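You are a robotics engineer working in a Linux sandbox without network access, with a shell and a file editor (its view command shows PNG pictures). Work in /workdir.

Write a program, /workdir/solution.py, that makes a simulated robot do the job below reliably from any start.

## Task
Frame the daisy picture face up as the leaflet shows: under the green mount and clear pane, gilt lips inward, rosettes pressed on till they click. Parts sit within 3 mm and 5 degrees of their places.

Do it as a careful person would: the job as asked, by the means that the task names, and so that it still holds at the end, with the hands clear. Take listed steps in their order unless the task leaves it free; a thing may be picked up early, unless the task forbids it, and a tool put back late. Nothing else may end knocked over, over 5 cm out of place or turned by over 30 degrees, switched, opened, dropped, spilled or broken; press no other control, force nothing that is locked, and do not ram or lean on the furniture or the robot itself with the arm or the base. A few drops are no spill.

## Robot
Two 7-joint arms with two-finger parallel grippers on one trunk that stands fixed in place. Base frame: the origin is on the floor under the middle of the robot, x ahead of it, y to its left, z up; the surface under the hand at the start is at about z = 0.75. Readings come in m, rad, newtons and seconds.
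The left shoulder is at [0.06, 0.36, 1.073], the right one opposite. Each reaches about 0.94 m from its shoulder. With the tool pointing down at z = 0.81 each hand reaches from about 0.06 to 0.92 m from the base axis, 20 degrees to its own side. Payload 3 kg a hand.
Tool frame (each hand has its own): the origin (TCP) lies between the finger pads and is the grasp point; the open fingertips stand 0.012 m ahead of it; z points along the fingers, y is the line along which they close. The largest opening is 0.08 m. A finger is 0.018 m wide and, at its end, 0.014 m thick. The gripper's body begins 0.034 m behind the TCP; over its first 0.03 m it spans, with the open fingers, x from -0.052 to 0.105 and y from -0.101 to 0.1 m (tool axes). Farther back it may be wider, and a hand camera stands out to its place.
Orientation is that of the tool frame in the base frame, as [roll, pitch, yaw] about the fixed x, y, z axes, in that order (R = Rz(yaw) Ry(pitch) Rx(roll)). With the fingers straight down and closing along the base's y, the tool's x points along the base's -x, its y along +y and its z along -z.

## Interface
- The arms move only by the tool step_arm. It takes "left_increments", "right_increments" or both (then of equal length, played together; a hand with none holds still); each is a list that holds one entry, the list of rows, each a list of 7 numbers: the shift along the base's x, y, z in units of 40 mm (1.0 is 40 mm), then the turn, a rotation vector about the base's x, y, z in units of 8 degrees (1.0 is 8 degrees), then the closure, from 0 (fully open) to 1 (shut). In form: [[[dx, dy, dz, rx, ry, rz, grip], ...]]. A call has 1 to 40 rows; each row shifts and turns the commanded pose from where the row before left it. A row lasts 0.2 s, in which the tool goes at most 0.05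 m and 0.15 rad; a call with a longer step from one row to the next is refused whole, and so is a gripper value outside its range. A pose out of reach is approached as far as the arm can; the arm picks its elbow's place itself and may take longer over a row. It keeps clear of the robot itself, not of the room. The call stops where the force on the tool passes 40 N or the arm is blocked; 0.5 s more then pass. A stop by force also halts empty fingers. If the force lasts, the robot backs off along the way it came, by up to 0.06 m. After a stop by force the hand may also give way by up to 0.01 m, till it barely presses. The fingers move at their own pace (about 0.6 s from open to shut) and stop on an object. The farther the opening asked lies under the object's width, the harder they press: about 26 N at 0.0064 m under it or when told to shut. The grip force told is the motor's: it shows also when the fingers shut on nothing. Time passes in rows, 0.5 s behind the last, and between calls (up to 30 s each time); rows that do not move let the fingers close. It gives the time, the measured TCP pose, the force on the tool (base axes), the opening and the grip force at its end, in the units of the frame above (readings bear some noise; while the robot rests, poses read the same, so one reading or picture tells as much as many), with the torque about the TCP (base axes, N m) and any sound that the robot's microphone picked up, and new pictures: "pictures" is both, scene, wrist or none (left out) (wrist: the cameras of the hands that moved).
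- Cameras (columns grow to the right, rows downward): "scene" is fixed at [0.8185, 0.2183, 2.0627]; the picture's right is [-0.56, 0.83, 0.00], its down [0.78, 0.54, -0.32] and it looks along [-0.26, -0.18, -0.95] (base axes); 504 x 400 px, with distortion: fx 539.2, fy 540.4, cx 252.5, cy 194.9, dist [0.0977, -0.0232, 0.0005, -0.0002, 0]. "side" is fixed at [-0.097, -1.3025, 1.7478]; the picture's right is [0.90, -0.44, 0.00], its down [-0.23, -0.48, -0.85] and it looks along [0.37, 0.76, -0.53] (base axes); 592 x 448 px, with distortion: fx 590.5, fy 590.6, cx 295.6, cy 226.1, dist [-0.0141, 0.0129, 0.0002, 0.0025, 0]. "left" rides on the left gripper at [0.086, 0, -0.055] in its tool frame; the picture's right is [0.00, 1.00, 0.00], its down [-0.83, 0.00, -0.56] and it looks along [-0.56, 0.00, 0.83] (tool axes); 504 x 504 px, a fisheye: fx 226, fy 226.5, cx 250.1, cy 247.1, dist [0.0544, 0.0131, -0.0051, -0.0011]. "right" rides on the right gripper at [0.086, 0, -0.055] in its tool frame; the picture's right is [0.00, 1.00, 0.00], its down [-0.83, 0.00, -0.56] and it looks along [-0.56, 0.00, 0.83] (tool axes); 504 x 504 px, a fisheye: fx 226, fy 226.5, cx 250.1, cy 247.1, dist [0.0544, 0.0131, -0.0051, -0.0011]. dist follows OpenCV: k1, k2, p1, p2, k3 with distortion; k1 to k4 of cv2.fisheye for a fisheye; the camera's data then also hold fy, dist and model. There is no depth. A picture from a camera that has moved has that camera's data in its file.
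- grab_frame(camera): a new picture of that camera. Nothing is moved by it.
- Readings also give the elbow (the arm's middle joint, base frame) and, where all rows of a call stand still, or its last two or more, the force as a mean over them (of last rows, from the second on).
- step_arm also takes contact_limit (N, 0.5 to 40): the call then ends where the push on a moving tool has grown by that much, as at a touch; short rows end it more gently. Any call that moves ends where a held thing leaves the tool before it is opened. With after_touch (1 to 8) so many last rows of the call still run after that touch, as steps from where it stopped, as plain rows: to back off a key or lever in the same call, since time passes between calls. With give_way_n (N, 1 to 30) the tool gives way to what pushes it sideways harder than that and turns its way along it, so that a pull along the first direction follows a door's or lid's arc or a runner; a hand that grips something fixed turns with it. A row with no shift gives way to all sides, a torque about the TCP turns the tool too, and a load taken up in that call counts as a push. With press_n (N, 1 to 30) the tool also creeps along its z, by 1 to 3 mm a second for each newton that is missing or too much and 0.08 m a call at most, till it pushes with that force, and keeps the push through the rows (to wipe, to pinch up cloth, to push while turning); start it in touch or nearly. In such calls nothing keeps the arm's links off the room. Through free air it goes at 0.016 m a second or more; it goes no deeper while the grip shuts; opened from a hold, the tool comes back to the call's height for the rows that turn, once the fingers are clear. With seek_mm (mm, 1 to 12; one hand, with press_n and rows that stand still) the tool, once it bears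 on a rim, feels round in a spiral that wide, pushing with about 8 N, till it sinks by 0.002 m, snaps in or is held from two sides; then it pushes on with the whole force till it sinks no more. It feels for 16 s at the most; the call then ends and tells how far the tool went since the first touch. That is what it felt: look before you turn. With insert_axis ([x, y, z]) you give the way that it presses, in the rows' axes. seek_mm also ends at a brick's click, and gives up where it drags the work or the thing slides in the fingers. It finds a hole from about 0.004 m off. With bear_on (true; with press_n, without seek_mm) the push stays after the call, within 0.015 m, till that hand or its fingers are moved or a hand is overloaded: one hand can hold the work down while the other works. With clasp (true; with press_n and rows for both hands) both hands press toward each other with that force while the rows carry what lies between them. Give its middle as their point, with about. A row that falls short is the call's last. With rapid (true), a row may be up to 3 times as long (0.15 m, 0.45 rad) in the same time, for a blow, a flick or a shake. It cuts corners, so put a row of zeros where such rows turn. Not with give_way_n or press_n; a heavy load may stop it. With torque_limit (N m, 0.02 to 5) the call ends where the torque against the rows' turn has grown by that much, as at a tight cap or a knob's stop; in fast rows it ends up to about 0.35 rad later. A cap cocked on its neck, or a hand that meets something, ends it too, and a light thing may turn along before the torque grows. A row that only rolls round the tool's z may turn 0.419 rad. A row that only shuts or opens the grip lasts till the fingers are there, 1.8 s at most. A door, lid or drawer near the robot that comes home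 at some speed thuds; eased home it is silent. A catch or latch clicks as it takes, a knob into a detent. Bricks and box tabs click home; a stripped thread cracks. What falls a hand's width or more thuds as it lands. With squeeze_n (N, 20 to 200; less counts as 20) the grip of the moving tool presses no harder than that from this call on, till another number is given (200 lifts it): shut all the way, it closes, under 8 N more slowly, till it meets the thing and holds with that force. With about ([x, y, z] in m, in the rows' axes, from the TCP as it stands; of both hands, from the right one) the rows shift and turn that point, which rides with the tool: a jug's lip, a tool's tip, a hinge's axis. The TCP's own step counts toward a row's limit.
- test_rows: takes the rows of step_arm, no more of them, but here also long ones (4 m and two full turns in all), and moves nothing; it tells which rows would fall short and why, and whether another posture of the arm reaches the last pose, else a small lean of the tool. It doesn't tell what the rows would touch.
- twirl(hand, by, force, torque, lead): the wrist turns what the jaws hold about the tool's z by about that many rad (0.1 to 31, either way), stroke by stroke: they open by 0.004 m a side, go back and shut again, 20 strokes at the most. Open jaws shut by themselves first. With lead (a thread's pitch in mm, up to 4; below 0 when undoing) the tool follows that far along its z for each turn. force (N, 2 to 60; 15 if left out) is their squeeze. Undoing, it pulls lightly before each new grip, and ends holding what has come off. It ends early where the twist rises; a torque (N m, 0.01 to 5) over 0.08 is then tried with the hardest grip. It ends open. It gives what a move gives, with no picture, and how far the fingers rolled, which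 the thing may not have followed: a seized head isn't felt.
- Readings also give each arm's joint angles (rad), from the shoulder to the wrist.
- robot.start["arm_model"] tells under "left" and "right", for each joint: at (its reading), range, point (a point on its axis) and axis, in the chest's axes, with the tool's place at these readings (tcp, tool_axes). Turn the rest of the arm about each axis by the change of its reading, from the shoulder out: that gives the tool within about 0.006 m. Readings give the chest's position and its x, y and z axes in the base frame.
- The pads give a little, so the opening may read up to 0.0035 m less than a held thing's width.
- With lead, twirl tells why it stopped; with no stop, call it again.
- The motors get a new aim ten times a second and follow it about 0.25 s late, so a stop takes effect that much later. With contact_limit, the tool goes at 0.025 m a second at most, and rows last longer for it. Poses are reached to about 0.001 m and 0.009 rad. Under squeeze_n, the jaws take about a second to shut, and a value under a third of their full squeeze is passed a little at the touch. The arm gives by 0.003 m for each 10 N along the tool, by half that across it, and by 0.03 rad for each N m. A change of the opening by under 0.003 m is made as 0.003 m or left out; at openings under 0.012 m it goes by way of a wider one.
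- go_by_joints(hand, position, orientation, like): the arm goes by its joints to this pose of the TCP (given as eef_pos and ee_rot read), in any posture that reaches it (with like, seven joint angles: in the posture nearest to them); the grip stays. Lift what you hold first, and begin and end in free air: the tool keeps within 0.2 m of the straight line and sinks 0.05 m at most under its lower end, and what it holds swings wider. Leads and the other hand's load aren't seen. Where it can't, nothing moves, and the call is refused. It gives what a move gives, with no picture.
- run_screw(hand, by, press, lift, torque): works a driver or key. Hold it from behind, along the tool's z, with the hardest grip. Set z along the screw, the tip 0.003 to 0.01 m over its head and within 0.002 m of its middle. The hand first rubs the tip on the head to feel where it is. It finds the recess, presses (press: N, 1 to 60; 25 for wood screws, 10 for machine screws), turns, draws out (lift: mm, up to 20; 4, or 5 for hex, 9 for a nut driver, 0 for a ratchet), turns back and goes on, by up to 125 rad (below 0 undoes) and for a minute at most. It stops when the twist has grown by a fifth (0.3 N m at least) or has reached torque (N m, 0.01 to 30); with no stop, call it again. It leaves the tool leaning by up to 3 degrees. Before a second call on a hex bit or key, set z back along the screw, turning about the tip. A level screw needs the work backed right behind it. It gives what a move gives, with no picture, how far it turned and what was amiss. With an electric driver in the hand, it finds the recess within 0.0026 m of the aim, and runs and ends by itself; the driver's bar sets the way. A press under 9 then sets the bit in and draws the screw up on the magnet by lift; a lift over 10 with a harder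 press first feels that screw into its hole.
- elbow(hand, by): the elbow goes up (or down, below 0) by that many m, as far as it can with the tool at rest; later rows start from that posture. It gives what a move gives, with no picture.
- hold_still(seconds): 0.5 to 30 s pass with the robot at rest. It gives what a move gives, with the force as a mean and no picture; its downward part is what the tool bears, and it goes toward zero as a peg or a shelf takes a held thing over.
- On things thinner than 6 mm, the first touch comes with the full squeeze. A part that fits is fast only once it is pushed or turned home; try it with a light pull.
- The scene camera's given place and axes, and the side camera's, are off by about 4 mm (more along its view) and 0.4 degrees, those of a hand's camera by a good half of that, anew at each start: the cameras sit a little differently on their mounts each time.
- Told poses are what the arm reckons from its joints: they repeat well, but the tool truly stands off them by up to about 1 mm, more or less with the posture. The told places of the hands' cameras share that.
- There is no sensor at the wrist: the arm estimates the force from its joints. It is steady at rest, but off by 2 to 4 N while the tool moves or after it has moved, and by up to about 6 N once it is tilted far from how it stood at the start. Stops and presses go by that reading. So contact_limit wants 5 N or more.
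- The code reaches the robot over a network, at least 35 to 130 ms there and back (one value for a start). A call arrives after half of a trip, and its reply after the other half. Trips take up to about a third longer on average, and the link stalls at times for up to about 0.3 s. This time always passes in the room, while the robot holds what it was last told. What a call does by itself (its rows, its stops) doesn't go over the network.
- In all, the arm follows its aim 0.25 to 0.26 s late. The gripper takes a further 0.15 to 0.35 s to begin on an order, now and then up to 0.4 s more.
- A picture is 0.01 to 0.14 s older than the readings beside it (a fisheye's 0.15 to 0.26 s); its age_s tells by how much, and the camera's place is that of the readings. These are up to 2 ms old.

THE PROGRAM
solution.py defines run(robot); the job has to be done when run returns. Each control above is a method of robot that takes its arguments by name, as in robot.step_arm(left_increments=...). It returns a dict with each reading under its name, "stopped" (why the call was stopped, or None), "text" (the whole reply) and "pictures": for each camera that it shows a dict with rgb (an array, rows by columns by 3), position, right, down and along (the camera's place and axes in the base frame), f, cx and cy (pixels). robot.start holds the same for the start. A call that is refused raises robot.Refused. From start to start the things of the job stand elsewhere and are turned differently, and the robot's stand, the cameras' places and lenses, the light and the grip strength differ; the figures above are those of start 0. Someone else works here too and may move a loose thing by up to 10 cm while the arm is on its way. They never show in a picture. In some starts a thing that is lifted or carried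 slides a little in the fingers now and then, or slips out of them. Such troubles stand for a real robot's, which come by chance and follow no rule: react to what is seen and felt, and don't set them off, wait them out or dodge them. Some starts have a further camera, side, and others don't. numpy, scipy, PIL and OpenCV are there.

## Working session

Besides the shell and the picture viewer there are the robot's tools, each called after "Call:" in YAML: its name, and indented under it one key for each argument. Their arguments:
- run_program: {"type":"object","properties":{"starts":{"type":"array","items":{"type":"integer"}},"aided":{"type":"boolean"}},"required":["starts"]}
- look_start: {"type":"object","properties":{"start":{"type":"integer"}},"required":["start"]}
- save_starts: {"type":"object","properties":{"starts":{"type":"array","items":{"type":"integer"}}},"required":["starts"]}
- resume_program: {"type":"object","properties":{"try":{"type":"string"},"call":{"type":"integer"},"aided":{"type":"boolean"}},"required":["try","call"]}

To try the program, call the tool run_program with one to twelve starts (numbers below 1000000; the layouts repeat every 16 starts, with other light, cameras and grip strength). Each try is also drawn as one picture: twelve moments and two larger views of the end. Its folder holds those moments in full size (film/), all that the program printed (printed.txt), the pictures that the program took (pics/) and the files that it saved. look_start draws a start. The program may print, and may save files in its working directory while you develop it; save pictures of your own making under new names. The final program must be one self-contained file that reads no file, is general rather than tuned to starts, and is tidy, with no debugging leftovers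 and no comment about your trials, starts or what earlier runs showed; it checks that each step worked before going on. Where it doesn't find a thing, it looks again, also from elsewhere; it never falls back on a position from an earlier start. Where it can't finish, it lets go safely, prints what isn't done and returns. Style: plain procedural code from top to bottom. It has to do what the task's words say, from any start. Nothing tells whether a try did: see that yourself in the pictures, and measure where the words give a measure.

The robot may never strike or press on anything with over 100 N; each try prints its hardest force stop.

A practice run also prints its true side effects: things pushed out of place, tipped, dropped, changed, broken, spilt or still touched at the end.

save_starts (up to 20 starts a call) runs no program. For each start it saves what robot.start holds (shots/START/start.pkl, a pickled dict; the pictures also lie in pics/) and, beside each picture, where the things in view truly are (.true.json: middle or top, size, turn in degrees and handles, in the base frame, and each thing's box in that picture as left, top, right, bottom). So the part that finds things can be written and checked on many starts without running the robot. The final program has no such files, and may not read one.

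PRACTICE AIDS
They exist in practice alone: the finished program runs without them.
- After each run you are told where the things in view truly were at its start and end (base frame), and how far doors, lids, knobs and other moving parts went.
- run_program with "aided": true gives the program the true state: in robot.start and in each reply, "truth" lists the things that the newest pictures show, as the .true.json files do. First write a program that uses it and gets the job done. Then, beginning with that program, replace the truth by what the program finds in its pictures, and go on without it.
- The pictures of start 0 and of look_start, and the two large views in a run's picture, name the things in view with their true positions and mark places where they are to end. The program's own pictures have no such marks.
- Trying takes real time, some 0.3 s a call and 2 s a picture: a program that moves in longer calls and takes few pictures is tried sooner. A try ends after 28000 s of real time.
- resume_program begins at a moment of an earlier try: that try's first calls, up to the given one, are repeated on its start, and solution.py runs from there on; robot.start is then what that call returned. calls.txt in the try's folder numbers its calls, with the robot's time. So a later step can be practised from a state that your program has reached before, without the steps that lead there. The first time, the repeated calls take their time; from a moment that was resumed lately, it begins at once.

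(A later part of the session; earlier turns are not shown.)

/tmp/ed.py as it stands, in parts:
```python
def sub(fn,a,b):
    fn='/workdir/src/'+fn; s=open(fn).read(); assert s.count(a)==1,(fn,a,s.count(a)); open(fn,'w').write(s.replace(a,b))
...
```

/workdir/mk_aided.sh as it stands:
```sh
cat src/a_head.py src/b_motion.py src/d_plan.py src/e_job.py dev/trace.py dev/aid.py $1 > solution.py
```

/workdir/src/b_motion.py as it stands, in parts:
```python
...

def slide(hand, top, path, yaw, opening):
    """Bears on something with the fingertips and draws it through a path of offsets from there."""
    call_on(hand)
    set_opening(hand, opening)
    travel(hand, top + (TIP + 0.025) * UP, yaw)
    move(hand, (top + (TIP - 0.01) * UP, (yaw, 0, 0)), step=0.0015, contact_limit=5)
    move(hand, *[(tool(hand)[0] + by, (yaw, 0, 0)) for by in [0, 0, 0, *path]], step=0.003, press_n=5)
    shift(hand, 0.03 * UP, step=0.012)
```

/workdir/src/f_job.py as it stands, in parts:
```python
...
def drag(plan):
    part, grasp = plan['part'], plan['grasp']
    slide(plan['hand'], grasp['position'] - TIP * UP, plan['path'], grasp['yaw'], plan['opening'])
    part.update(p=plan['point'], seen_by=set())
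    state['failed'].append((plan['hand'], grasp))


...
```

```bash
cd /workdir && cat src/d_plan.py
```

```text
# ---------------------------------------------------------------- planning
# Seen from above, each thing is a rectangle: x, y, half length, half width, yaw and the height of its top.

def rectangle(point, half, yaw, top):
    return [point[0], point[1], half[0], half[1], yaw, top]


def gaps(own, others):
    """The free distance from each of some rectangles to each of some others; negative where they overlap."""
    own, others = np.asarray(own, float)[:, None], np.asarray(others, float)[None]
    dx, dy = others[..., 0] - own[..., 0], others[..., 1] - own[..., 1]
    between = np.radians(others[..., 4] - own[..., 4])
    cos, sin = np.abs(np.cos(between)), np.abs(np.sin(between))
    found = []
    for a, b in ((own, others), (others, own)):
        c, s = np.cos(np.radians(a[..., 4])), np.sin(np.radians(a[..., 4]))
        found.append(np.abs(dx * c + dy * s) - a[..., 2] - b[..., 2] * cos - b[..., 3] * sin)
        found.append(np.abs(dy * c - dx * s) - a[..., 3] - b[..., 2] * sin - b[..., 3] * cos)
    return np.max(found, axis=0)


def is_tilted(part):
    return 12 < lean(part) < 168


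def half_height(part):
    if part['kind'] == 'rosette':
        return 0.0145 * np.sin(np.radians(lean(part))) + 0.006 * abs(part['R'][2, 2])
    return np.abs(part['R'][2]) @ SIZE[part['kind']] / 2


def footprint(part):
    return rectangle(part['p'], SIZE[part['kind']] / 2, heading(part['R'][:, 0]), part['p'][2] + half_height(part))


def obstacles(but):
    """All that a finger might come down on, but for one part."""
    fixed = [(*BOARD_MIDDLE, *BOARD_HALF, BOARD), (0, 0, 0.081, 0.101, 0.007), (0, 0, 0.089, 0.051, 0.001),
             (0, 0, 0.041, 0.109, 0.001), (-0.01, 0.25, 0.042, 0.067, RACK), (0.25, 0, 0.1, 0.21, 0.26)]
    fixed += [(x, y, 0.012, 0.012, PEG) for x, y, _, _ in SEATS['rosette']]
    found = [rectangle(from_frame([x, y, 0]), half, frame_yaw(), level(top)) for x, y, *half, top in fixed]
    return np.array(found + [footprint(part) for part in state['loose'] + seated() if part is not but])


def hand_fits(position, yaw):
    """Whether the gripper's body and its camera stay off the leaflet."""
    leaflet = rectangle(from_frame([0.25 + 0.5 * (position[2] + 0.034 - level(BOARD)), 0, 0]), (0.1, 0.21), frame_yaw(), 0)
    camera = position + tool_axes((yaw, 0, 0))[:, 0] * 0.05
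    return gaps([rectangle(position, (0.052, 0.102), yaw, 0), rectangle(camera, (0.055, 0.045), yaw, 0)], [leaflet]).min() > 0.004


def approach_opening(kind):
    return SIZE[kind][1] + 0.008


def grasps(part):
    """The ways to take a part from above, best first.

    A firm grasp holds a level part deeply enough to seat it or pass it on; any other only serves to lay it down afresh.
    """
    kind, tilted = part['kind'], is_tilted(part)
    if kind != 'rosette':
        reach = SIZE[kind][0] / 2 - 0.017
        yaws, offsets = heading(part['R'][:, 0]) + np.array([0, 180]), np.linspace(-reach, reach, 13)
    elif tilted:
        yaws, offsets = heading(part['R'][:, 2]) + np.array([0, 180]), np.linspace(-0.006, 0.006, 7)
    else:
        yaws, offsets = frame_yaw() + np.arange(0, 360, 15), [0.0]
    others = obstacles(part)
    top, bottom = part['p'][2] + half_height(part), part['p'][2] - half_height(part)
    deepest = max(bottom, level(TABLE)) + 0.0025
    found = []
    for yaw in yaws:
        for offset in offsets:
            along, across = turned(yaw)[:, 0], turned(yaw)[:, 1]
            point = part['p'] + offset * along
            fingers = [rectangle(point + side * (SIZE[kind][1] / 2 + 0.009) * across, (0.009, 0.009), yaw, 0) for side in (1, -1)]
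            free = gaps(fingers, others).min(axis=0)
            tip = max([deepest, *(others[free < 0.002, 5] + 0.0015)])
            position = np.array([*point[:2], tip + TIP])
            if top - tip < 0.003 or not hand_fits(position, yaw):
                continue
            room = min([0.008, *free[others[:, 5] + 0.001 > tip]])
            cost = (0.008 - room) * 10 + abs(offset) + (tip - deepest) * 20
            found.append({'position': position, 'yaw': yaw, 'cost': cost, 'firm': not tilted and top - tip > 0.008})
    return sorted(found, key=lambda grasp: grasp['cost'])


def carried_to(part, grasp, point, turn):
    """Where the hand stands once it has turned the part about the vertical and brought it to a point."""
    return point + turned(turn) @ (grasp['position'] - part['p']), grasp['yaw'] + turn


def seatings(part):
    """The ways to bring a part that lies face up to a free seat in one go."""
    kind, found = part['kind'], []
    high = [outline for outline in (footprint(other) for other in state['loose'] if other is not part) if outline[5] > level(0.01)]
    for grasp in grasps(part) if lean(part) < 90 else ():
        for hand, seat in product(HANDS, state['free'][kind]):
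            if not grasp['firm'] or not within_reach(hand, grasp['position'], grasp['yaw']):
                continue
            goal = at_seat(kind, seat)
            if kind == 'rosette':
                turns = frame_yaw() + heading(np.sign(seat)) + np.array([0, 90, -90]) - grasp['yaw']
            else:
                turns = [heading(goal['R'][:, 0]) - heading(part['R'][:, 0])]
            for turn in turns:
                position, yaw = carried_to(part, grasp, goal['p'], turn)
                blocked = high and gaps([footprint(goal), rectangle(position, (0.009, 0.03), yaw, 0)], high).min() < 0.001
                if within_reach(hand, position, yaw) and hand_fits(position, yaw) and not blocked:
                    swing = abs(wrist_turn(hand, position, yaw) - wrist_turn(hand, grasp['position'], grasp['yaw']))
                    cost = grasp['cost'] + 0.2 * np.linalg.norm(goal['p'] - part['p']) + swing * 1e-4
                    found.append({'action': put_on, 'part': part, 'hand': hand, 'grasp': grasp, 'point': goal['p'],
                                  'turn': turn, 'seat': seat, 'cost': cost})
    return found


def pressings(part):
    """The ways to press home a rosette that sits on a peg already; lifting it might lift the frame."""
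    for hand, seat, turn in product(HANDS, state['free']['rosette'], (0, 90, -90)):
        point, yaw = from_frame(seat[:3]), frame_yaw() + heading(np.sign(seat)) + turn
        on_peg = part['kind'] == 'rosette' and np.linalg.norm(part['p'] - point) < 0.008 and lean(part) < 20
        position = point + (SIZE['rosette'][2] / 2 + TIP) * UP
        if on_peg and not part.get('pressed') and within_reach(hand, position, yaw) and hand_fits(position, yaw):
            yield {'action': press_home, 'part': part, 'hand': hand, 'grasp': {'position': position, 'yaw': yaw},
                   'point': point, 'turn': 0, 'seat': seat, 'cost': 1e-4 * abs(wrist_turn(hand, position, yaw)) - 1}


def free_spots(part):
    """Places on the board where the part can lie with room for the fingers, nearest first."""
    size, others = SIZE[part['kind']], obstacles(part)[1:]
    yaws = [0] if part['kind'] == 'rosette' else range(0, 360, 30)
    spots = np.array([rectangle(from_frame([x, y, 0]), size / 2 + 0.006, frame_yaw() + yaw, 0) for yaw in yaws
                      for x in np.arange(-0.13, 0.12, 0.02) for y in np.arange(-0.29, 0.3, 0.02)])
    for_fingers = spots.copy()
    for_fingers[:, 2:4] = 0.02, size[1] / 2 + 0.024
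    rims = [rectangle(from_frame([x, y, 0]), half, frame_yaw(), 0)
            for x, y, *half in ((-0.27, 0, 0.1, 1), (0, 0.43, 1, 0.1), (0, -0.43, 1, 0.1))]
    spots = spots[(gaps(spots, [*others, *rims]).min(axis=1) > 0) & (gaps(for_fingers, others).min(axis=1) > 0)]
    spots = spots[np.argsort(np.linalg.norm(spots[:, :2] - part['p'][:2], axis=1), kind='stable')]
    return [(np.array([x, y, level(BOARD) + size[2] / 2]), yaw) for x, y, _, _, yaw, _ in spots]


def laying(part, hand, grasp, spots, away_from=None):
    """How a hand can lay down the part it holds, so that it can be seated from there or is out of another's way; or None."""
    for point, spot_yaw in spots:
        turn = 0 if part['kind'] == 'rosette' else spot_yaw - heading(part['R'][:, 0])
        position, yaw = carried_to(part, grasp, point, turn)
        if not (within_reach(hand, position, yaw) and hand_fits(position, yaw)):
            continue
        before = dict(part)
        part.update(p=point, R=turned(spot_yaw))
        if away_from is None:
            useful = any(can_follow(plan, from_here=False) for plan in sorted_by_cost(seatings(part))[:2])
        else:
            useful = gaps([footprint(part)], [footprint(away_from)]).min() > 0.03
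        part.update(before)
        if useful:
            return {'action': lay_down, 'part': part, 'hand': hand, 'grasp': grasp, 'point': point, 'turn': turn}
    return None


def relayings(part, away_from=None):
    """Ways to take a part and lay it down elsewhere."""
    spots = free_spots(part)
    for grasp, hand in product(grasps(part), HANDS):
        plan = within_reach(hand, grasp['position'], grasp['yaw']) and laying(part, hand, grasp, spots, away_from)
        if plan:
            yield plan


def turnings_over(part):
    """Ways to take a part that lies face down, so that the other hand can take it over and lay it down face up."""
    size, spots = SIZE[part['kind']], free_spots(part)
    for grasp, hand in product(grasps(part) if lean(part) > 90 else (), HANDS):
        along = turned(grasp['yaw'])[:, 0]
        offset = (grasp['position'] - part['p']) @ along
        offset -= 0 if part['kind'] == 'rosette' else np.copysign(HANDS_APART, offset)
        if grasp['firm'] and abs(offset) < size[0] / 2 - 0.014 and within_reach(hand, grasp['position'], grasp['yaw']):
            second = {'position': part['p'] + offset * along + (TIP + 0.0035 - size[2] / 2) * UP, 'yaw': grasp['yaw']}
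            then = laying(part, other_hand(hand), second, spots)
            if then:
                yield {'action': turn_over, 'part': part, 'hand': hand, 'grasp': grasp, 'point': part['p'], 'turn': 0, 'then': then}


def strokes(part, top, path):
    """The ways in which a hand has room to bear on a part's top and draw it through a path of offsets."""
    along, others = part['R'][:, 0], obstacles(part)
    others = others[others[:, 5] > part['p'][2] + SIZE[part['kind']][2] / 2 - 0.002]
    aside, apart = (0.009, 0.0) if part['kind'] == 'rosette' else (0.03, 0.03)
    for (turn, opening), side, hand in product(((90, apart), (-90, apart), (0, 0), (180, 0)), (0, 1, -1), HANDS):
        position, yaw = top + side * aside * along + TIP * UP, heading(along) + turn
        places = [position] + [position + by for by in path]
        room = gaps([rectangle(place, (0.009, 0.014 + opening / 2), yaw, 0) for place in places], others).min() > 0
        if room and all(within_reach(hand, place, yaw) and hand_fits(place, yaw) for place in places):
            yield {'action': drag, 'part': part, 'hand': hand, 'grasp': {'position': position, 'yaw': yaw},
                   'point': part['p'] + path[-1], 'turn': 0, 'opening': opening, 'path': path}


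def rightings(part):
    """Ways to roll a rail that has tipped over on the board back onto its base, by a stroke across its ridge."""
    axes = part['R']
    if part['kind'] != 'rosette' and 25 < lean(part) < 115 and abs(axes[2, 0]) < 0.05 and part['p'][2] < level(0.007):
        ridge = part['p'] + axes @ (np.sign(axes[2]) * SIZE[part['kind']] / 2 * (0, 1, 1))
        stroke = -0.0003 * lean(part) * turned(heading(axes[:, 2]))[:, 0]
        for plan in strokes(part, ridge, [stroke]):
            yield dict(plan, point=part['p'] + 0.45 * stroke)


def sliding_paths(part):
    """Paths of offsets along which a part has room to slide, shortest first and never toward the table's edge."""
    start, others = part['p'], obstacles(part)
    others = others[others[:, 5] > start[2] - half_height(part) + 0.004]
    least = np.minimum(gaps([footprint(part)], others)[0] - 0.002, 0.004)
    paths, reached = [[(0, 0)]], {(0, 0)}
    for path in paths:
        for dx, dy in ((1, 0), (-1, 0), (0, 1), (0, -1), (1, 1), (1, -1), (-1, 1), (-1, -1)):
            cell = (path[-1][0] + dx, path[-1][1] + dy)
            if cell in reached or len(path) > 20:
                continue
            reached.add(cell)
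            offsets = [state['frame'][1] @ [0.015 * x, 0.015 * y, 0] for x, y in path[1:] + [cell]]
            end = start + offsets[-1]
            outward = np.linalg.norm(past_rim(end)) > (0.09 if past_rim(start).any() else 0) or (dx < 0 and to_frame(end)[0] < -0.14)
            if not outward and (gaps([footprint(dict(part, p=end))], others) >= least).all():
                paths.append(path + [cell])
                yield offsets


def draggings(part):
    """Ways to slide a part with the fingertips, a stretch at a time, to where the fingers can take it, if possible with some to spare."""
    start = part['p']

    def can_be_taken(by):
        part['p'] = start + by
        found = any(grasp['cost'] < 0.06 and (grasp['firm'] or is_tilted(part)) for grasp in grasps(part))
        part['p'] = start
        return found

    for steps in (2, 1):
        for path in sliding_paths(part):
            if len(path) >= steps and all(can_be_taken(by) for by in path[-steps:]):
                yield from strokes(part, start + half_height(part) * UP, path[:7])


def sorted_by_cost(plans):
    return sorted(plans, key=lambda plan: plan['cost'])


def carry_height(part, grasp):
    bottom = part['p'][2] - half_height(part)
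    tops = [footprint(other)[5] for other in state['loose'] if other is not part]
    tallest = max([level(RACK if part['kind'] == 'rosette' else PEG), *tops])
    return max(tallest + 0.012, bottom + 0.02) + grasp['position'][2] - bottom


def times_failed(hand, grasp):
    return sum(hand == tried and np.linalg.norm(grasp['position'] - other['position']) < 0.015
               and abs(wrapped(grasp['yaw'] - other['yaw'])) < 25 for tried, other in state['failed'])


def can_follow(plan, from_here=True):
    """Whether the arm can do a plan without meeting the robot's own body or the end of a joint."""
    hand, part, grasp = plan['hand'], plan['part'], plan['grasp']
    if not from_here:
        return np.linalg.norm(grasp['position'][:2] - SHOULDER[hand]) > 0.33
    if times_failed(hand, grasp) >= 2:
        return False
    call_on(hand)
    way = route(tool(hand)[0], attitude_of(hand)[0], grasp['position'], grasp['yaw'], level(0.07))
    height = grasp['position'][2] if plan['action'] in (drag, press_home) else carry_height(part, grasp)
    return arm_follows(hand, way + route(grasp['position'], grasp['yaw'], *carried_to(part, grasp, plan['point'], plan['turn']), height))


def clearings(parts):
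    """Ways to take away whatever lies close to some parts or seats."""
    for part in parts:
        for other in sorted(state['loose'], key=lambda other: gaps([footprint(part)], [footprint(other)]).min()):
            if other is not part and gaps([footprint(part)], [footprint(other)]).min() < 0.025:
                yield from relayings(other, away_from=part)


def choose(kind):
    """The next thing to do toward seating the parts of one kind."""
    parts = [part for part in state['loose'] if part['kind'] == kind]
    refused = set()
    for plan in sorted_by_cost([plan for part in parts for plan in chain(pressings(part), seatings(part))]):
        key = (plan['hand'], id(plan['grasp']))
        if key not in refused and len(refused) < 30 and can_follow(plan):
            return plan
        refused.add(key)
    detours = [islice(ways(part), 40) for ways in (rightings, turnings_over, relayings, draggings) for part in parts]
    for plan in chain(*detours, clearings(parts + [at_seat(kind, seat) for seat in state['free'][kind] if parts])):
        if can_follow(plan):
            return plan
    raise Setback(f'there is no way to take a {kind}' if parts else f'a {kind} is not to be seen')
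```

```bash
cd /workdir && cat src/e_sheets.py
```

```text
# ---------------------------------------------------------------- the sheets
# A sheet's edges are named by the turn from the frame's axes to axes whose y points out through that edge.
# What the hand holds is given as the pose, in the tool's axes, of the sheet's middle with the held edge's axes.

CLEAR_HEIGHT, BITE, STEEPEST = RACK + 0.012, 0.018, 57


def half_sizes(edge):
    """Half of a sheet's size along an edge and across it."""
    return SHEET[:2] / 2 if edge % 180 == 0 else SHEET[1::-1] / 2


def lowest_corner(middle, axes, edge):
    return middle[2] - np.abs(axes[2, :2]) @ half_sizes(edge)


def over_pocket(held, edge, x, y, z, slope, skew=0.0):
    """The hand's pose when the leading corner of the held sheet is so far from its place in the pocket."""
    (along, across), pocket = half_sizes(edge), turned(frame_yaw() + edge)
    axes = pocket @ turned(skew, 0, slope)
    corner = state['frame'][0] + pocket @ [along + x, y - across - PLAY, state['laid'] * SHEET[2] + z]
    return hand_for(held, corner + axes @ [-along, across, 0], axes)


def way_to_pocket(hand, held, edge, position, attitude):
    """Waypoints that bring the lifted sheet over the frame, and only there turn it to its slope."""
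    goal, goal_attitude = over_pocket(held, edge, 0, 0.025, PEG + 0.008, SLOPE)
    start_attitude, goal_attitude = unwound(hand, position, attitude), unwound(hand, goal, goal_attitude)
    middle, goal_middle = position + tool_axes(attitude) @ held[0], goal + tool_axes(goal_attitude) @ held[0]
    way = []
    for share in np.linspace(0, 1, 7):
        attitude = start_attitude + share * (goal_attitude - start_attitude)
        axes = tool_axes(attitude)
        rise = level(CLEAR_HEIGHT) - lowest_corner(goal_middle, axes @ held[1], edge) if share else middle[2] - goal_middle[2]
        way.append((goal_middle + max(rise, 0) * UP - axes @ held[0], attitude))
    return way + [(goal, goal_attitude)]


def under_sheet(held, edge, slope):
    """The hand's pose and opening when its lower finger bears the raised edge of a sheet that stands in the pocket."""
    across, pocket, fallen = half_sizes(edge)[1], turned(frame_yaw() + edge), 39 - slope
    grip, facing = -held[0] @ held[1][:, 0], np.sign(-held[1][0, 0])
    axes, opening = pocket @ tool_axes((0, 0, 0.3 * fallen - 46)), min(WIDE, 0.024 + 0.004 * fallen)
    foot = np.array([grip, 0.0005 - across - PLAY, state['laid'] * SHEET[2]])
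    point = state['frame'][0] + pocket @ (foot + 2 * across * turned(0, 0, slope)[:, 1])
    return point - axes @ [0, opening / 2, 0.0003 * fallen - 0.004], attitude_from(axes * (facing, facing, 1)), opening


def stand_in_pocket(hand, held, edge):
    """Stands the held sheet's lower edge in the pocket's far end, one corner first; tells whether nothing was in the way."""
    def pose(x, y, z, skew):
        return over_pocket(held, edge, x, y, z, SLOPE, skew)

    move(hand, pose(-0.004, 0.02, 0.012, -4), step=0.008)
    if not comes_down(hand, pose(-0.004, 0.013, 0.0035, -4), 0.003):
        return False
    settle(hand, *pose(-0.004, 0.013, 0.0035, -4))
    move(hand, pose(-0.004, 0.0025, 0.0035, -4), pose(0.002, 0.0025, 0.0035, -4), pose(0.002, 0.0025, 0.0035, 0),
         pose(0, 0.0015, 0.003, 0), pose(0, 0, 0.0015, 0), step=0.002, turn=1)
    return True


def let_down(hand, held, edge):
    """Lowers the raised edge of the sheet that stands in the pocket on one finger, and draws that finger out."""
    set_opening(hand, 0.012)
    over_pins = min(0.004, 0.2 * abs(held[0] @ held[1][:, 0]))
    last = np.degrees((0.0205 + over_pins) / (2 * half_sizes(edge)[1]))
    move(hand, *[under_sheet(held, edge, slope) for slope in np.linspace(39, last, 17)], step=0.02)
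    outward = turned(frame_yaw() + edge)[:, 1]
    shift(hand, 0.012 * outward, step=0.001)
    shift(hand, 0.06 * UP - 0.01 * outward)
    move(hand, (from_frame([0, 0, 0.09]) + 0.03 * outward, (attitude_of(hand)[0], 0, 0)))


def take_from_rack(middle, axes):
    """Lifts a sheet out of its slot by the middle of its top edge and leans it back; gives how it is held."""
    top, attitude = middle - axes[:, 1] * SHEET[1] / 2 + SHEET[1] * UP, (frame_yaw(), 0, 0)
    set_opening('left', 0.034)
    travel('left', top + (TIP + 0.01) * UP, frame_yaw())
    settle('left', top + (TIP + 0.01) * UP, attitude)
    if not comes_down('left', (top - 0.012 * UP, attitude), 0.005):
        raise Setback('the fingers met something over the sheet')
    set_opening('left', 0)
    check_sheet_held('left')
    position, hand_axes = tool('left')
    held = hand_axes.T @ [*(top - position)[:2] * (1, 0), top[2] - position[2] - SHEET[1] / 2], DOWN @ turned(0, 0, 90)
    lifted = position + (level(CLEAR_HEIGHT) + SHEET[1] - top[2]) * UP
    move('left', (lifted, attitude), (lifted, (frame_yaw(), 0, -22)), step=0.008, turn=4)
    return held


def check_sheet_held(hand):
    if not 0.0006 < width_held(hand) < 0.004:
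        raise Setback('the fingers did not shut on the sheet')


def scoop(middle, axes, edge, offset, facing, angle, bite):
    """A way to take a fallen sheet by an edge with fingers that stand steeper than the sheet by an angle.

    The lower finger raises the edge till the sheet has swung into line with the fingers, which then shut.
    """
    across, hand_axes = half_sizes(edge)[1], axes @ tool_axes((0, 0, angle - 90))
    attitude, foot = attitude_from(hand_axes * (facing, facing, 1)), middle + axes @ [offset, -across, 0]

    def bearing(share, opening, short=0.0):
        rim = foot + (2 * across - 0.002) * axes @ turned(0, 0, share * angle)[:, 1]
        return rim + hand_axes @ [0, short - opening / 2, np.interp(share, (0.5, 1), (bite, BITE)) - TIP], attitude, opening

    swing = [bearing(share, min(WIDE, 0.012 + 0.002 * (1 - share) * angle)) for share in np.linspace(0, 1, 7)]
    own = (tool_axes((0, 0, -90)) * (facing, facing, 1)).T
    held = own @ [-offset, BITE - TIP - across, 0], own
    hung, shut = tool_axes(attitude), bearing(1, SHEET[2])
    rise = max(level(CLEAR_HEIGHT) - lowest_corner(shut[0] + hung @ held[0], hung @ own, edge), 0.005)
    beside, _, opening = bearing(0, swing[0][2], 0.006)
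    drawn_back = beside - 0.05 * hand_axes[:, 2]
    approach = [(point, attitude, opening) for point in (np.array([*drawn_back[:2], level(0.29)]), drawn_back, beside)]
    return {'held': held, 'approach': approach, 'swing': swing + [(shut[0] + rise * UP, attitude, SHEET[2])]}


def passes(way, others):
    """Whether the hand stays clear of some bodies along waypoints (position, attitude, opening)."""
    for start, end in zip(way, way[1:]):
        for share in np.linspace(1, 0, int(np.linalg.norm(end[0] - start[0]) / 0.02) + 2):
            position, axes = start[0] + share * (end[0] - start[0]), tool_axes(end[1] if share > 0.5 else start[1])
            jaws = fingers_at(SHAPE['jaw'], position, axes, end[2])
            if not (clear_of(jaws, others, 0.001) and clear_of([(SHAPE['hand'], position, axes)], others, 0.006)):
                return False
    return True


def around_sheets():
    return fixtures() + [back(), board(), (SHAPE['pins'], *state['frame'])] + waiting_sheets()


def scoops(middle, axes, sure=True):
    """The scoops for which the hand has room, least askew first, each with a hand and the pocket's edge to go to.

    A steep finger pushes a sheet away, so a scoop is sure only if the finger lies flat enough or the sheet is stopped.
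    """
    room = around_sheets()
    options = [(edge, share * half_sizes(edge)[0], facing, angle, bite) for edge in (0, 90, 180, 270) for facing in (1, -1)
               for share in (0, 0.3, -0.3, 0.6, -0.6, 0.85, -0.85) for angle in range(0, 66, 6) for bite in (BITE, 0.012, 0.007)]
    stopped = {edge: slides_to(middle, axes, middle, -0.005 * (axes @ turned(edge))[:, 1] * (1, 1, 0), 0.0005) is None
               for edge in (0, 90, 180, 270)}
    for edge, *option in sorted(options, key=lambda option: option[3] + 300 * abs(option[1]) - 2500 * option[4]):
        plan = scoop(middle, axes @ turned(edge), edge, *option)
        position, attitude, _ = plan['swing'][0]
        plan['grasp'] = {'position': position, 'yaw': attitude[0]}
        steep = abs(tool_axes(attitude)[2, 1]) < np.cos(np.radians(STEEPEST)) and not stopped[edge]
        if (sure and steep) or tool_axes(attitude)[2, 2] > -0.3 or not (passes(plan['approach'][::-1], room) and passes(plan['swing'], room)):
            continue
        for hand, goal in (('left', 0), ('right', 90), ('left', 90), ('right', 180)):
            fitting = (edge - goal) % (360 if state['laid'] == 0 else 180) == 0
            if fitting and not times_failed(hand, plan['grasp']):
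                laying = [(*pose, SHEET[2]) for pose in way_to_pocket(hand, plan['held'], goal, *plan['swing'][-1][:2])]
                laying += [under_sheet(plan['held'], goal, slope) for slope in (39, 22, 7)]
                wrist = max(abs(wrist_turn(hand, point, turn[0])) for point, turn, _ in (laying[0], laying[-1]))
                if wrist < 140 and passes(plan['swing'][-1:] + laying[:-1], room):
                    plan['option'] = [edge, *np.round(option, 3).tolist(), steep, stopped[edge]]  # DEV
                    yield dict(plan, hand=hand, edge=goal, way=plan['approach'] + plan['swing'] + laying)


def take_fallen(plan):
    hand, measured_in = plan['hand'], state['frame'][0]
    call_on(hand)
    offset = state['frame'][0] - measured_in
    high, near, beside, *swing, lifted = ((position + offset, *rest) for position, *rest in plan['approach'] + plan['swing'])
    move(hand, high)
    move(hand, (near[0] + 0.02 * UP, *near[1:]), step=0.02)
    move(hand, near, beside, step=0.005, contact_limit=9)
    if np.linalg.norm(tool(hand)[0] - beside[0]) > 0.003:
        move(hand, near, high, step=0.02)
        raise Setback('the fingers met something beside the fallen sheet')
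    move(hand, swing[0], step=0.002)
    move(hand, *swing[1:], step=0.002)
    if 'tell' in globals(): tell('swung', hand)  # DEV
    set_opening(hand, 0)
    note('  swung', mm(width_held(hand)))  # DEV
    move(hand, lifted[:2], step=0.004)
    check_sheet_held(hand)


def bring_to_pocket(hand, held, edge):
    move(hand, *way_to_pocket(hand, held, edge, tool(hand)[0], attitude_of(hand)), step=0.02, turn=4)
    for _ in range(3):
        held = look_at_held_sheet(hand, held, edge)
        if stand_in_pocket(hand, held, edge):
            break
        move(hand, over_pocket(held, edge, 0, 0.025, PEG + 0.008, SLOPE), step=0.008)
    let_down(hand, held, edge)


def slides_to(middle, axes, spot, by, inset):
    """The pose in which a sheet ends when it is pressed at a spot and slid along, or None if it would catch on something."""
    steps, pressed = int(np.linalg.norm(by) / 0.002) + 1, spot - middle
    for step in range(steps):
        middle = middle + by / steps
        (middle, axes), lifted = resting(middle, axes, 0.9 * pressed, inset)
        if lifted > (0.001 + 0.003 * np.hypot(*axes[:2, 2]) if step else 0.004):
            return None
    return resting(middle, axes, np.zeros(3), inset)[0]


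def in_pocket(middle, axes, slack=0.003):
    square = abs(wrapped(heading(axes[:, 0]) - frame_yaw())) < 2.5
    return square and np.linalg.norm(to_frame(middle) - [0, 0, (state['laid'] + 0.5) * SHEET[2]]) < slack


def lies_flat():
    """Feels on both sides whether the sheet is down in the pocket."""
    top = (state['laid'] + 1) * SHEET[2]
    felt = [feel_height('left', from_frame([x, y, top]), frame_yaw()) for x, y in ((0.052, -0.02), (-0.052, 0.02))]
    return np.abs(felt).max() < 0.0014 and np.mean(felt) > -0.001


def low_edge(middle, axes):
    """A spot for the fingertips by a sheet's lowest edge, and the way out through that edge."""
    edge = max((0, 90, 180, 270), key=lambda edge: -(axes @ turned(edge))[2, 1] * half_sizes(edge)[1])
    outward = (axes @ turned(edge))[:, 1]
    return middle + (half_sizes(edge)[1] - 0.01) * outward, outward


def slidings(middle, axes, path, opening):
    """The ways in which a hand has room to slide a sheet by its lowest edge."""
    spot, outward = low_edge(middle, axes)
    for hand, yaw in ((hand, heading(outward) + turn) for hand in HANDS for turn in (180, 0)):
        way = [(spot + step + (TIP + 0.006) * UP, (yaw, 0, 0), opening) for step in (0.2 * UP, 0 * UP, path[-1])]
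        grasp = {'position': spot + path[-1], 'yaw': yaw}
        if (abs(wrist_turn(hand, spot, yaw)) < 150 and not times_failed(hand, grasp) and passes(way, around_sheets())
                and clear_of([(SHAPE['hand'], way[1][0], tool_axes(way[1][1]))], [next_sheet(middle, axes)], 0.004)):
            yield {'hand': hand, 'way': way, 'grasp': grasp, 'slide': (spot, path, yaw, opening)}


def pushes_home(middle, axes):
    """Ways to slide a sheet that lies on the frame into the pocket, wiggling its corners into their notches."""
    (spot, outward), by = low_edge(middle, axes), (state['frame'][0] - middle) * (1, 1, 0)
    end = slides_to(middle, axes, spot, by, 0.004) if np.linalg.norm(by) < 0.08 else None
    if end is not None and in_pocket(*end):
        wiggle = [(-0.005, 0.0025), (-0.003, -0.0025)] if by @ outward > 0.006 else []
        yield from slidings(middle, axes, [by + turned(heading(outward)) @ [*off, 0] for off in wiggle + [(0.002, 0)]], 0)


def nudges(middle, axes):
    """Ways to slide a fallen sheet to where it can be scooped up or pushed home."""
    for distance in (0.015, 0.03, 0.05, 0.07):
        for direction in (180, 90, -90, 135, -135, 0, 45, -45):
            by = distance * turned(heading(axes[:, 0]) + direction)[:, 0]
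            end = slides_to(middle, axes, low_edge(middle, axes)[0], by, 0.0015)
            if end is None or to_frame(end[0])[0] < min(-0.08, to_frame(middle)[0]):
                continue
            onto_others = by @ state['frame'][1][:, 1] > 0.005 and reaches_into(edge_points([next_sheet(*end)]), waiting_sheets(), 0.003)
            if not onto_others and (any(pushes_home(*end)) or any(scoops(*end))):
                yield from slidings(middle, axes, [by], 0.04)


def first_feasible(plans):
    """The first of some plans that the arm can follow; it is not tried a second time."""
    for plan in islice(plans, 25):
        if arm_follows(plan['hand'], plan['way']):
            state['failed'].append((plan['hand'], plan['grasp']))
            return plan
    return None


def recover_sheet():
    """Brings a sheet that has fallen into the pocket, unless it lies there already."""
    for _ in range(5):
        pose = find_fallen_sheet()
        if pose is None or (in_pocket(*pose, 0.007) and lies_flat()):
            return
        park('left')
        plan = (first_feasible(pushes_home(*pose)) or first_feasible(scoops(*pose)) or first_feasible(nudges(*pose))
                or first_feasible(scoops(*pose, sure=False)))
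        if plan is None:
            raise Setback('there is no way to take the fallen sheet')
        note('  plan', plan['hand'], *([mm(plan['slide'][1]), round(plan['slide'][2]), plan['slide'][3]] if 'slide' in plan else [plan['edge'], plan['option'], np.round(plan['swing'][0][1])]))  # DEV
        if 'slide' not in plan:
            take_fallen(plan)
            bring_to_pocket(plan['hand'], plan['held'], plan['edge'])
            return
        slide(plan['hand'], *plan['slide'])
        check_frame()
    raise Setback('the fallen sheet does not slide to where it can be taken')


def check_sheet_laid():
    """Feels that the sheet lies flat in the pocket and sees that it is not turned out of the notches."""
    call_on('left')
    name, top = SHEETS[state['laid']][0], (state['laid'] + 1) * SHEET[2]
    if not lies_flat():
        raise Setback(f'the {name} does not lie flat in the pocket')
    set_opening('left', WIDE)
    view, middle = look_from('left', from_frame([0.02, 0, 0.09]), frame_yaw()), from_frame([0, 0, top - SHEET[2] / 2])
    for yaw in frame_yaw() + np.array([6, -6]):
        (_, axes), share = fit([view], [next_sheet(middle, turned(yaw))], fixtures() + [back()], (0.001, 0.001, *[FIRM] * 3, 1), (5, 3, 2))
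        note('  twist', '%.1f %.2f' % (heading(axes[:, 0]) - frame_yaw(), share))  # DEV
        if share > 0.75 and not in_pocket(middle, axes):
            raise Setback(f'the {name} lies askew in the pocket')
    return view


def put_in_sheet():
    call_on('left')
    pose = find_racked_sheet(SHEETS[state['laid']][1])
    if pose is None:
        recover_sheet()
    else:
        bring_to_pocket('left', take_from_rack(*pose), 0)
    view = check_sheet_laid()
    state['laid'] += 1
    follow_frame(view, [])
```

```bash
cd /workdir && cat src/c2_find.py; cat /tmp/ed.py; cat dev/x7.py dev/x10.py dev/at.py
```

```text
# ---------------------------------------------------------------- picking things out of pictures

FIRM = 1e-5
GROUND = ('board', 'cleats', 'pins', 'notched blocks', 'rack')


def mean_over(image, rows, columns):
    return cv2.blur(image.astype(np.float32), (columns, rows), borderType=cv2.BORDER_CONSTANT)


def spot_back(view):
    """The pose of the patch, as large as the back, that is darkest and reddest against its surroundings."""
    best = (-np.inf, None)
    for yaw in range(-15, 16, 5):
        points = grid(np.array([0.6, 0, 0.75 - TABLE]), turned(yaw), (0.4, 0.5), 0.004)
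        colours, shown = colours_at(view, points)
        shown &= unmasked(view, points, [])
        logs = np.log(colours)
        rating = np.where(mean_over(shown, 47, 57) > 0.99, np.inf, -np.inf)
        for tone in ((logs[..., 0] - logs[..., 1]) / 0.14, -logs.mean(axis=-1) / 0.4):
            rating = np.minimum(rating, mean_over(tone, 41, 51) - mean_over(tone * shown, 55, 65) / (mean_over(shown, 55, 65) + 1e-6))
        if rating.max() > best[0]:
            best = (rating.max(), (points[np.unravel_index(rating.argmax(), rating.shape)], turned(yaw)))
    return best[1]


def plan_view(view, height):
    """Points around the camera at a height, in 2 mm squares, and what a picture shows there of wood and of gold."""
    origin, axes = camera(view)
    points = grid(np.array([*(origin + 0.15 * axes[:, 2])[:2], level(height)]), np.eye(3), (0.28, 0.28), 0.002)
    colours, shown = colours_at(view, points)
    shown &= unmasked(view, points, fixtures()[1:])
    shown &= np.linalg.norm(points[..., :2] - origin[:2], axis=-1) < 1.7 * (origin[2] - level(height))
    looks = likeness(colours)
    return points, (looks[WOOD] * shown).astype(np.float32), (looks[GOLD] * shown).astype(np.float32)


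def peaks_of(rating, least):
    if rating.max() <= least:
        return []
    rows, columns = np.nonzero((rating > least) & (rating >= cv2.dilate(rating, np.ones((9, 9)))))
    return [(float(rating[row, column]), 0.002 * (np.array([row, column, 0]) - [len(rating) // 2] * np.array([1, 1, 0])))
            for row, column in zip(rows, columns)]


def bars_in(likely, middle, yaw, turn):
    """Guesses at rails from how much each point of a turned plan looks like the middle line of one."""
    found = []
    for kind in ('long rail', 'short rail'):
        half = int(SIZE[kind][0] / 0.004)
        weakest = cv2.erode(likely, np.ones((2 * half - 7, 1)))
        beyond = np.maximum(np.roll(likely, half + 7, axis=0), np.roll(likely, -half - 7, axis=0))
        rating = 0.6 * mean_over(likely, 2 * half + 1, 1) + 0.4 * weakest - 0.4 * beyond
        found += [{'kind': kind, 'rating': value, 'p': middle + turned(yaw) @ offset - 0.007 * UP, 'R': turned(yaw + turn)}
                  for value, offset in peaks_of(rating, 0.55)]
    return found


def turned_plan(image, yaw):
    return cv2.warpAffine(image, cv2.getRotationMatrix2D((len(image) // 2, len(image) // 2), -yaw, 1), image.shape)


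def spot_rails(view):
    """Guesses at rails: bars of dark wood with a gilt line down one side."""
    points, wood, gold = plan_view(view, BOARD + 0.012)
    found = []
    for yaw in range(0, 180, 3):
        bar = mean_over(turned_plan(wood, yaw), 3, 7)
        line = np.minimum(2 * mean_over(cv2.dilate(turned_plan(gold, yaw), np.ones((1, 3))), 9, 1), 1)
        for side in (1, -1):
            likely = np.minimum(np.roll(bar, side, axis=1), np.roll(line, -5 * side, axis=1))
            found += bars_in(likely, points.mean(axis=(0, 1)), yaw, 90 - 90 * side)
    return found


def spot_plain_bars(view):
    """Guesses at rails whose gilt lip is hidden: bars of dark wood that nothing known accounts for."""
    (points, wood, _), origin = plan_view(view, BOARD + 0.012), camera(view)[0]
    known = fixtures() + [back()] + laid_sheets() + [body(part) for part in state['loose'] + seated()]
    met = materials_met(origin, (points - origin).reshape(-1, 3), known).reshape(wood.shape)
    wood[cv2.dilate(np.uint8((met == WOOD) | (met == MASKED)), np.ones((3, 3))) > 0] *= 0.45
    return [guess for yaw in range(0, 180, 3)
            for guess in bars_in(cv2.GaussianBlur(turned_plan(wood, yaw), (0, 0), 3, sigmaY=1), points.mean(axis=(0, 1)), yaw, 0)]


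def spot_rosettes(view):
    """Guesses at rosettes: patches of gold as large as one."""
    points, _, gold = plan_view(view, 0.0)
    disc = cv2.getStructuringElement(cv2.MORPH_ELLIPSE, (13, 13)).astype(np.float32)
    rating = cv2.filter2D(cv2.GaussianBlur(gold, (0, 0), 1.5), -1, disc / disc.sum())
    return [{'kind': 'rosette', 'rating': value, 'p': points.mean(axis=(0, 1)) + offset, 'R': np.eye(3)}
            for value, offset in peaks_of(rating, 0.65)]


def shows_peg_hole(view, rosette):
    """Whether a rosette's upper face is smooth with a dark hole, rather than set with petals."""
    spokes = np.array([rosette['R'] @ turned(angle)[:, 0] for angle in range(0, 360, 6)])
    radii = (0.0005, 0.001, 0.0015, 0.007, 0.008, 0.009)
    colours, _ = colours_at(view, rosette['p'] + 0.004 * rosette['R'][:, 2] + np.multiply.outer(radii, spokes))
    middle, ring = np.log(colours[..., :2].mean(axis=-1)).reshape(2, 3, -1).mean(axis=1)
    return np.median(ring) - middle.mean() > max(0.15, 8 * np.abs(ring - np.roll(ring, 2)).mean())


def shows_pin_hole(view, rail):
    """Whether a rail's upper face has a spot on it that is much darker than the wood all round."""
    along = rail['R'][:, 0]
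    points = grid(rail['p'] + 0.007 * UP, np.column_stack([along, np.cross(UP, along)]), (SIZE[rail['kind']][0] / 2 - 0.01, 0.011), 0.001)
    colours, shown = colours_at(view, points)
    light = np.where(shown & unmasked(view, points, []), np.log(mean_over(colours.mean(axis=-1), 2, 2)), np.nan)
    around = np.min([light[:-10, 4:-4], light[10:, 4:-4], light[5:-5, :-8], light[5:-5, 8:]], axis=0)
    return bool((around - light[5:-5, 4:-4] > 0.6).any())


def round_sheet(inset):
    """Points round a sheet, in its own axes, so far inside its outline."""
    along = np.linspace(-0.85, 0.85, 8)[:, None]
    sides = [normal * (SHEET / 2 - inset) + along * np.abs(np.cross(normal, UP)) * SHEET / 2
             for normal in (turned(yaw)[:, 0] for yaw in (0, 90, 180, 270))]
    return np.vstack(sides)


def sheet_poses(guesses):
    """Poses from rows of x, y, the height of the lowest corner, yaw, pitch and roll, all in the frame's axes."""
    axes = Rotation.from_euler('ZYX', guesses[:, 3:], degrees=True).as_matrix()
    return from_frame(guesses[:, :3] + np.outer(np.abs(axes[:, 2]) @ SHEET / 2, UP)), state['frame'][1] @ axes


def passing(sheet, origin, points):
    """How far outside a sheet's outline the rays from a camera through some points meet its plane."""
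    start, rays = (origin - sheet[1]) @ sheet[2], (points - origin) @ sheet[2]
    return (np.abs(start[:2] - rays[..., :2] * start[2] / (rays[..., 2:] + 1e-12)) - SHEET[:2] / 2).max(axis=-1)


def rate_sheets(views, guesses, margin):
    """How much greener than their surroundings the rims of sheets at these poses look, the other sheets' rims aside."""
    middles, axes = sheet_poses(guesses)
    points = middles[:, None] + np.vstack([round_sheet(min(margin, 0.007)), round_sheet(-margin)]) @ axes.transpose(0, 2, 1)
    rating = np.zeros(len(guesses))
    for view in views:
        colours, shown = colours_at(view, points)
        inside, outside = np.split(np.where(shown, np.log(colours[..., 1] / colours[..., 0]), np.nan), 2, axis=1)
        contrast = np.nan_to_num(np.clip((inside - outside - 0.01) / 0.04, -1, 1))
        for sheet in laid_sheets()[-1:] + waiting_sheets():
            inside, outside = np.split(passing(sheet, camera(view)[0], points), 2, axis=1)
            contrast[(inside < 0.004) & (outside > -0.004)] *= 0.3
        rating += contrast.mean(axis=1)
    return np.where((guesses[:, 2] < TABLE - 0.003) | (guesses[:, 2] > RACK + 0.003), -np.inf, rating)


def spot_sheet(views):
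    """Guesses at the pose of a sheet that has fallen, best first, bred from a wide scatter of poses."""
    random = np.random.default_rng(0)
    spread = random.choice([0.4, 1.0], (30000, 1)) * (0.07, 0, 0, 40, 15, 0)
    guesses = random.normal(0, spread) + random.uniform((0, -0.1, TABLE, 0, 0, -80), (0, 0.45, RACK, 0, 0, 80), spread.shape)
    for margin, kept in ((0.016, 400), (0.012, 250), (0.009, 150), (0.006, 80), (0.004, 40), (0.0025, 20)):
        guesses = guesses[np.argsort(-rate_sheets(views, guesses, margin))[:kept]]
        for _ in range(4):
            offspring = guesses[:, None] + random.normal(0, margin * np.array([0.5, 0.5, 0.5, 300, 300, 300]), (kept, 25, 6))
            offspring[:, 0] = guesses
            rating = rate_sheets(views, offspring.reshape(-1, 6), margin).reshape(kept, -1)
            guesses = offspring[np.arange(kept), rating.argmax(axis=1)]
    state['debug2'] = np.sort(-rating.max(axis=1))  # DEV
    return list(zip(*sheet_poses(guesses[np.argsort(-rating.max(axis=1))])))


def resting(middle, axes, pressed, inset):
    """The pose in which a sheet comes to rest on the kit under a load at an offset from its middle.

    The sheet counts as smaller by an inset. Also tells how far the kit reaches up through the given pose.
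    """
    centre, own = to_frame(middle), state['frame'][1].T @ axes
    stack = [dict(solid, top=(layer + 1) * SHEET[2]) for layer in range(state['laid']) for solid in sheet_shape(layer)]
    ground = stack + SHAPE['back'][:1] + SHAPE['back'][5:] + [solid for name in GROUND for solid in SHAPE[name]]
    supports = []
    for solid in next_sheet(middle, axes)[0]:
        outline = centre[:2] + (solid['outline'] * (1 - 2 * inset / SHEET[:2])) @ own[:2, :2].T
        supports += [(*corner, TABLE) for corner in outline]
        for other in ground:
            area, corners = cv2.intersectConvexConvex(np.float32(1000 * outline), np.float32(1000 * other['outline']))
            supports += [(*corner / 1000, other['top']) for corner in corners[:, 0]] if area > 0 else []
    supports = np.array(supports) - centre + SHEET[2] / 2 * UP
    plane = linprog([*(pressed @ state['frame'][1])[:2], 1], -np.column_stack([supports[:, :2], np.ones(len(supports))]),
                    -supports[:, 2], bounds=[(-2, 2), (-2, 2), (None, None)]).x
    normal = state['frame'][1] @ [-plane[0], -plane[1], 1]
    tilt = Rotation.align_vectors([normal], [axes[:, 2]])[0].as_matrix()
    return (middle + plane[2] * UP, tilt @ axes), (supports @ own[:, 2]).max() / own[2, 2]


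def surroundings(part):
    """All that may hide a part or run into its outline."""
    near = [other for other in state['loose'] + seated() if other is not part and np.linalg.norm(other['p'] - part['p']) < 0.18]
    return fixtures() + [back()] + ([board()] if past_rim(part['p']).any() else []) + laid_sheets() + [body(other) for other in near]


def best_of(fits):
    return max(fits, key=lambda found: found[0])


def unlikeliness(part, point, axes):
    """How much a pose is rated down: fully if the part would lie inside something, a little if it would float over the board."""
    x, y, z = to_frame(point)
    underside = z + (edge_points([(SHAPE[part['kind']], np.zeros(3), np.eye(3))])[:, 1:] @ axes[2, 1:]).min()
    if underside < (0 if abs(x) < 0.08 and abs(y) < 0.1 else TABLE) - 0.005 or reaches_into(point[None], fixtures(), 0.003):
        return 1.0
    alone = gaps([footprint(dict(part, p=point, R=axes))], obstacles(part)[1:]).min() > 0.003
    return 0.15 if alone and underside > BOARD + 0.003 else 0.0


def fit_posture(part, views, roll, turn=0, slid=0.0, spans=(10, 5, 2.5, 2)):
    """The best fit of a part that is rolled, turned and slid lengthwise, rated by the share of its outline that pictures bear out.

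    Poses in which it lies flat or leans on the board's rim are preferred to others.
    """
    shape, rosette, (raised, rarity) = SHAPE[part['kind']], part['kind'] == 'rosette', POSTURES[roll]

    def fitted(point, height, axes, height_doubt, tilt_doubts, spans, penalty=0.0):
        doubt = (0.01, 0.01, height_doubt, *tilt_doubts, FIRM if rosette else 5)
        pose, share = fit(views, [(shape, np.array([*point[:2], height]), axes)], surroundings(part), doubt, spans)
        return share - penalty - rarity - unlikeliness(part, *pose), *pose

    point, axes = part['p'] + slid * part['R'][:, 0], turned(heading(part['R'][:, 0]) + turn, 0, roll)
    fits = [fitted(point, point[2], axes, 0.01, (FIRM, FIRM), spans, 0.1)]
    _, point, axes = fits[0]
    for height in level(np.array([BOARD, TABLE]) + SIZE[part['kind']][2] / 2 + raised):
        if abs(point[2] - height) < (0.008 if roll else 0.003):
            fits.append(fitted(point, height, axes, FIRM, (FIRM, FIRM), spans if roll else spans[-2:]))
    outward = past_rim(point, 0.004)
    if rosette and 0 < np.linalg.norm(outward) < 0.018:
        tilts = [turned(frame_yaw() + heading(outward), tilt, roll) for tilt in (38, 45)]
        fits += [fitted(point, level(BOARD + 0.002), tilt, 0.003, (FIRM, 2), spans[1:]) for tilt in tilts]
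    if best_of(fits)[0] < 0.8:
        tilts = [turned(frame_yaw() + yaw, 40, roll) for yaw in (180, 90, -90, 0)] if rosette else [axes]
        fits += [fitted(point, point[2], tilt, 0.01, (15, 15), spans, 0.15) for tilt in tilts]
    return best_of(fits)


def fit_part(part, views, rolls):
    """A part's pose and rating from pictures; a rail that does not fit them well in the first posture is tried in the others."""
    fits = [fit_posture(part, views, rolls[0])]
    if fits[0][0] < 0.88 and part['kind'] != 'rosette':
        fits += [fit_posture(part, views, roll, turn) for roll, turn in product(rolls, (0, 180)) if turn or roll != rolls[0]]
        fits += [fit_posture(part, views, rolls[0], slid=slid) for slid in (0.012, -0.012)]
        state['debug3'] = [round(found[0], 2) for found in fits]  # DEV
    return dict(zip(('share', 'p', 'R'), best_of(fits)))


def taken_for(guess, part):
    """Whether a guess only repeats a part that is known already."""
    if gaps([footprint(guess)], [footprint(part)]).min() > -0.004:
        return False
    rosettes = (guess['kind'] == 'rosette') + (part['kind'] == 'rosette')
    return rosettes == 2 or guess['rating'] < 0.7 or (rosettes == 0 and abs(guess['R'][:, 0] @ part['R'][:, 0]) > 0.95)


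def missing_kinds():
    return [kind for kind, seats in state['free'].items() if sum(part['kind'] == kind for part in state['loose']) < len(seats)]


def add_parts(guesses, views):
    """Adds to the loose parts those guesses that pictures bear out, as far as there are seats for them."""
    known, wanted = len(state['loose']), missing_kinds()
    for guess in sorted(guesses, key=lambda guess: -guess['rating']):
        if guess['kind'] in wanted and not any(taken_for(guess, part) for part in state['loose'] + seated()):
            state['loose'].append(dict(guess, seen_by=set()))
    for part in state['loose'][known:]:
        part.update(fit_part(part, views, list(POSTURES)))
    likely = sorted((part for part in state['loose'] if part['share'] > 0.5), key=lambda part: -part['share'])
    state['loose'] = [part for kind in SEATS for part in [part for part in likely if part['kind'] == kind][:len(state['free'][kind])]]


def pick_out_parts(views):
    """Renews the list of loose parts from pictures."""
    state['loose'] = []
    add_parts([guess for view in views for guess in spot_rosettes(view) + spot_rails(view)], views)
    if set(missing_kinds()) - {'rosette'}:
        add_parts([guess for view in views for guess in spot_plain_bars(view)], views)
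def sub(fn,a,b):
    fn='/workdir/src/'+fn; s=open(fn).read(); assert s.count(a)==1,(fn,a,s.count(a)); open(fn,'w').write(s.replace(a,b))
def redef(fn,name,text):
    import re
    fn='/workdir/src/'+fn; s=open(fn).read()
    m=re.search(r'^def %s\(.*?(?=\n\n\n\S|\n*\Z)'%name,s,re.S|re.M); assert m,(fn,name)
    open(fn,'w').write(s[:m.start()]+text.strip('\n')+s[m.end():])
# goes on from a saved moment till so many things are placed
def run(robot):
    def off(line):
        d = pickle.load(open(glob.glob('/workdir/runs/%s/%03d_*.pkl' % (line[0], int(line[1])))[0], 'rb'))['reading']
        return abs(d['clock'] - robot.start['clock']) + 100 * np.abs(np.subtract(d['left_eef_pos'], robot.start['left_eef_pos'])).sum()
    name, last, *more = min((l.split() for l in open('/workdir/dev/moment')), key=off)
    load_moment(robot, name, int(last)); state['failed'] = []
    goal = len(still_to_do()) - int(more[0] if more else 1)
    full = globals()['still_to_do']
    globals()['still_to_do'] = lambda: full() if len(full()) > goal else []
    globals()['MOST_SETBACKS'] = 2
    work(); withdraw()

# drop test: lets each rail and rosette go once, at a random row of its carry
import random
_play3 = play
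DROP = {'done': set()}
def play(hand, rows, **options):
    if 'rng' not in DROP: DROP['rng'] = random.Random(int(state['robot'].start['pictures']['scene']['rgb'].sum()))
    key = len(still_to_do())
    if caller() == 'carry' and key not in DROP['done'] and state['opening'][hand] == 0:
        DROP['done'].add(key); k = DROP['rng'].randrange(len(rows)); w = width_held(hand) + 0.005
        rows = rows[:k] + [r[:6] + [1 - w / WIDE] for r in (rows + [[0.0] * 7] * 4)[k:k + 4]]
        _play3(hand, rows)
        state['reading'] = state['robot'].hold_still(seconds=1.5)
        p = tool(hand)[0]; t = [t for t in state['robot'].grab_frame(camera=hand).get('truth') or [] if 'rail' in t['name'] or 'rosette' in t['name']]
        t = [t for t in t if still_to_do()[0].split()[0] in t['name']]
        t = min(t, key=lambda t: np.linalg.norm((t['centre'] - p)[:2])) if t else None
        note('DROPPED', still_to_do()[0], 'at', np.round(to_frame(p) * 1e3), '->', t and (np.round(to_frame(t['centre']) * 1e3), t['yaw'], t['tilt']))
        raise Setback('dropped')
    return _play3(hand, rows, **options)
MOST_SETBACKS = 13
_work = work
def work():
    import builtins
    globals()['print'] = lambda *a: None if 'dropped' in str(a[-1]) else builtins.print(*a)
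    _work()
# at.py run:picture[:things] ...: prepares resumes at those pictures
import sys,glob,pickle
for a in sys.argv[1:]:
    run,n=a.split(':')[:2]
    f=glob.glob('runs/%s/%03d_*.pkl'%(run,int(n)))[0]; t=pickle.load(open(f,'rb'))['reading']['clock']
    calls=[l.split() for l in open('runs/%s/calls.txt'%run) if 'grab_frame' in l]
    c=min((c for c in calls if float(c[1])>=t-0.06),key=lambda c:float(c[1])); print(run,'call',c[0],f)
open('dev/moment','w').write('\n'.join(a.replace(':',' ') for a in sys.argv[1:]))
```

```bash
cd /workdir && python3 - <<'E'
exec(open('/tmp/ed.py').read())
sub('b_motion.py',"def slide(hand, top, path, yaw, opening):","def slide(hand, top, path, yaw, opening, step=0.003):")
sub('b_motion.py',"for by in [0, 0, 0, *path]], step=0.003, press_n=5)","for by in [0, 0, 0, *path]], step=step, press_n=5)")
sub('f_job.py',"plan['path'], grasp['yaw'], plan['opening'])","plan['path'], grasp['yaw'], plan['opening'], plan['step'])")
sub('d_plan.py',"'opening': opening, 'path': path}","'opening': opening, 'path': path, 'step': 0.0075}")
sub('d_plan.py',"yield dict(plan, point=part['p'] + 0.45 * stroke)","yield dict(plan, point=part['p'] + 0.45 * stroke, step=0.003)")
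E
python3 dev/at.py 044_start3:25:2; sh mk.sh "dev/x4.py dev/x7.py"
```

```text
044_start3 call 187 runs/044_start3/025_check_frame.pkl
```

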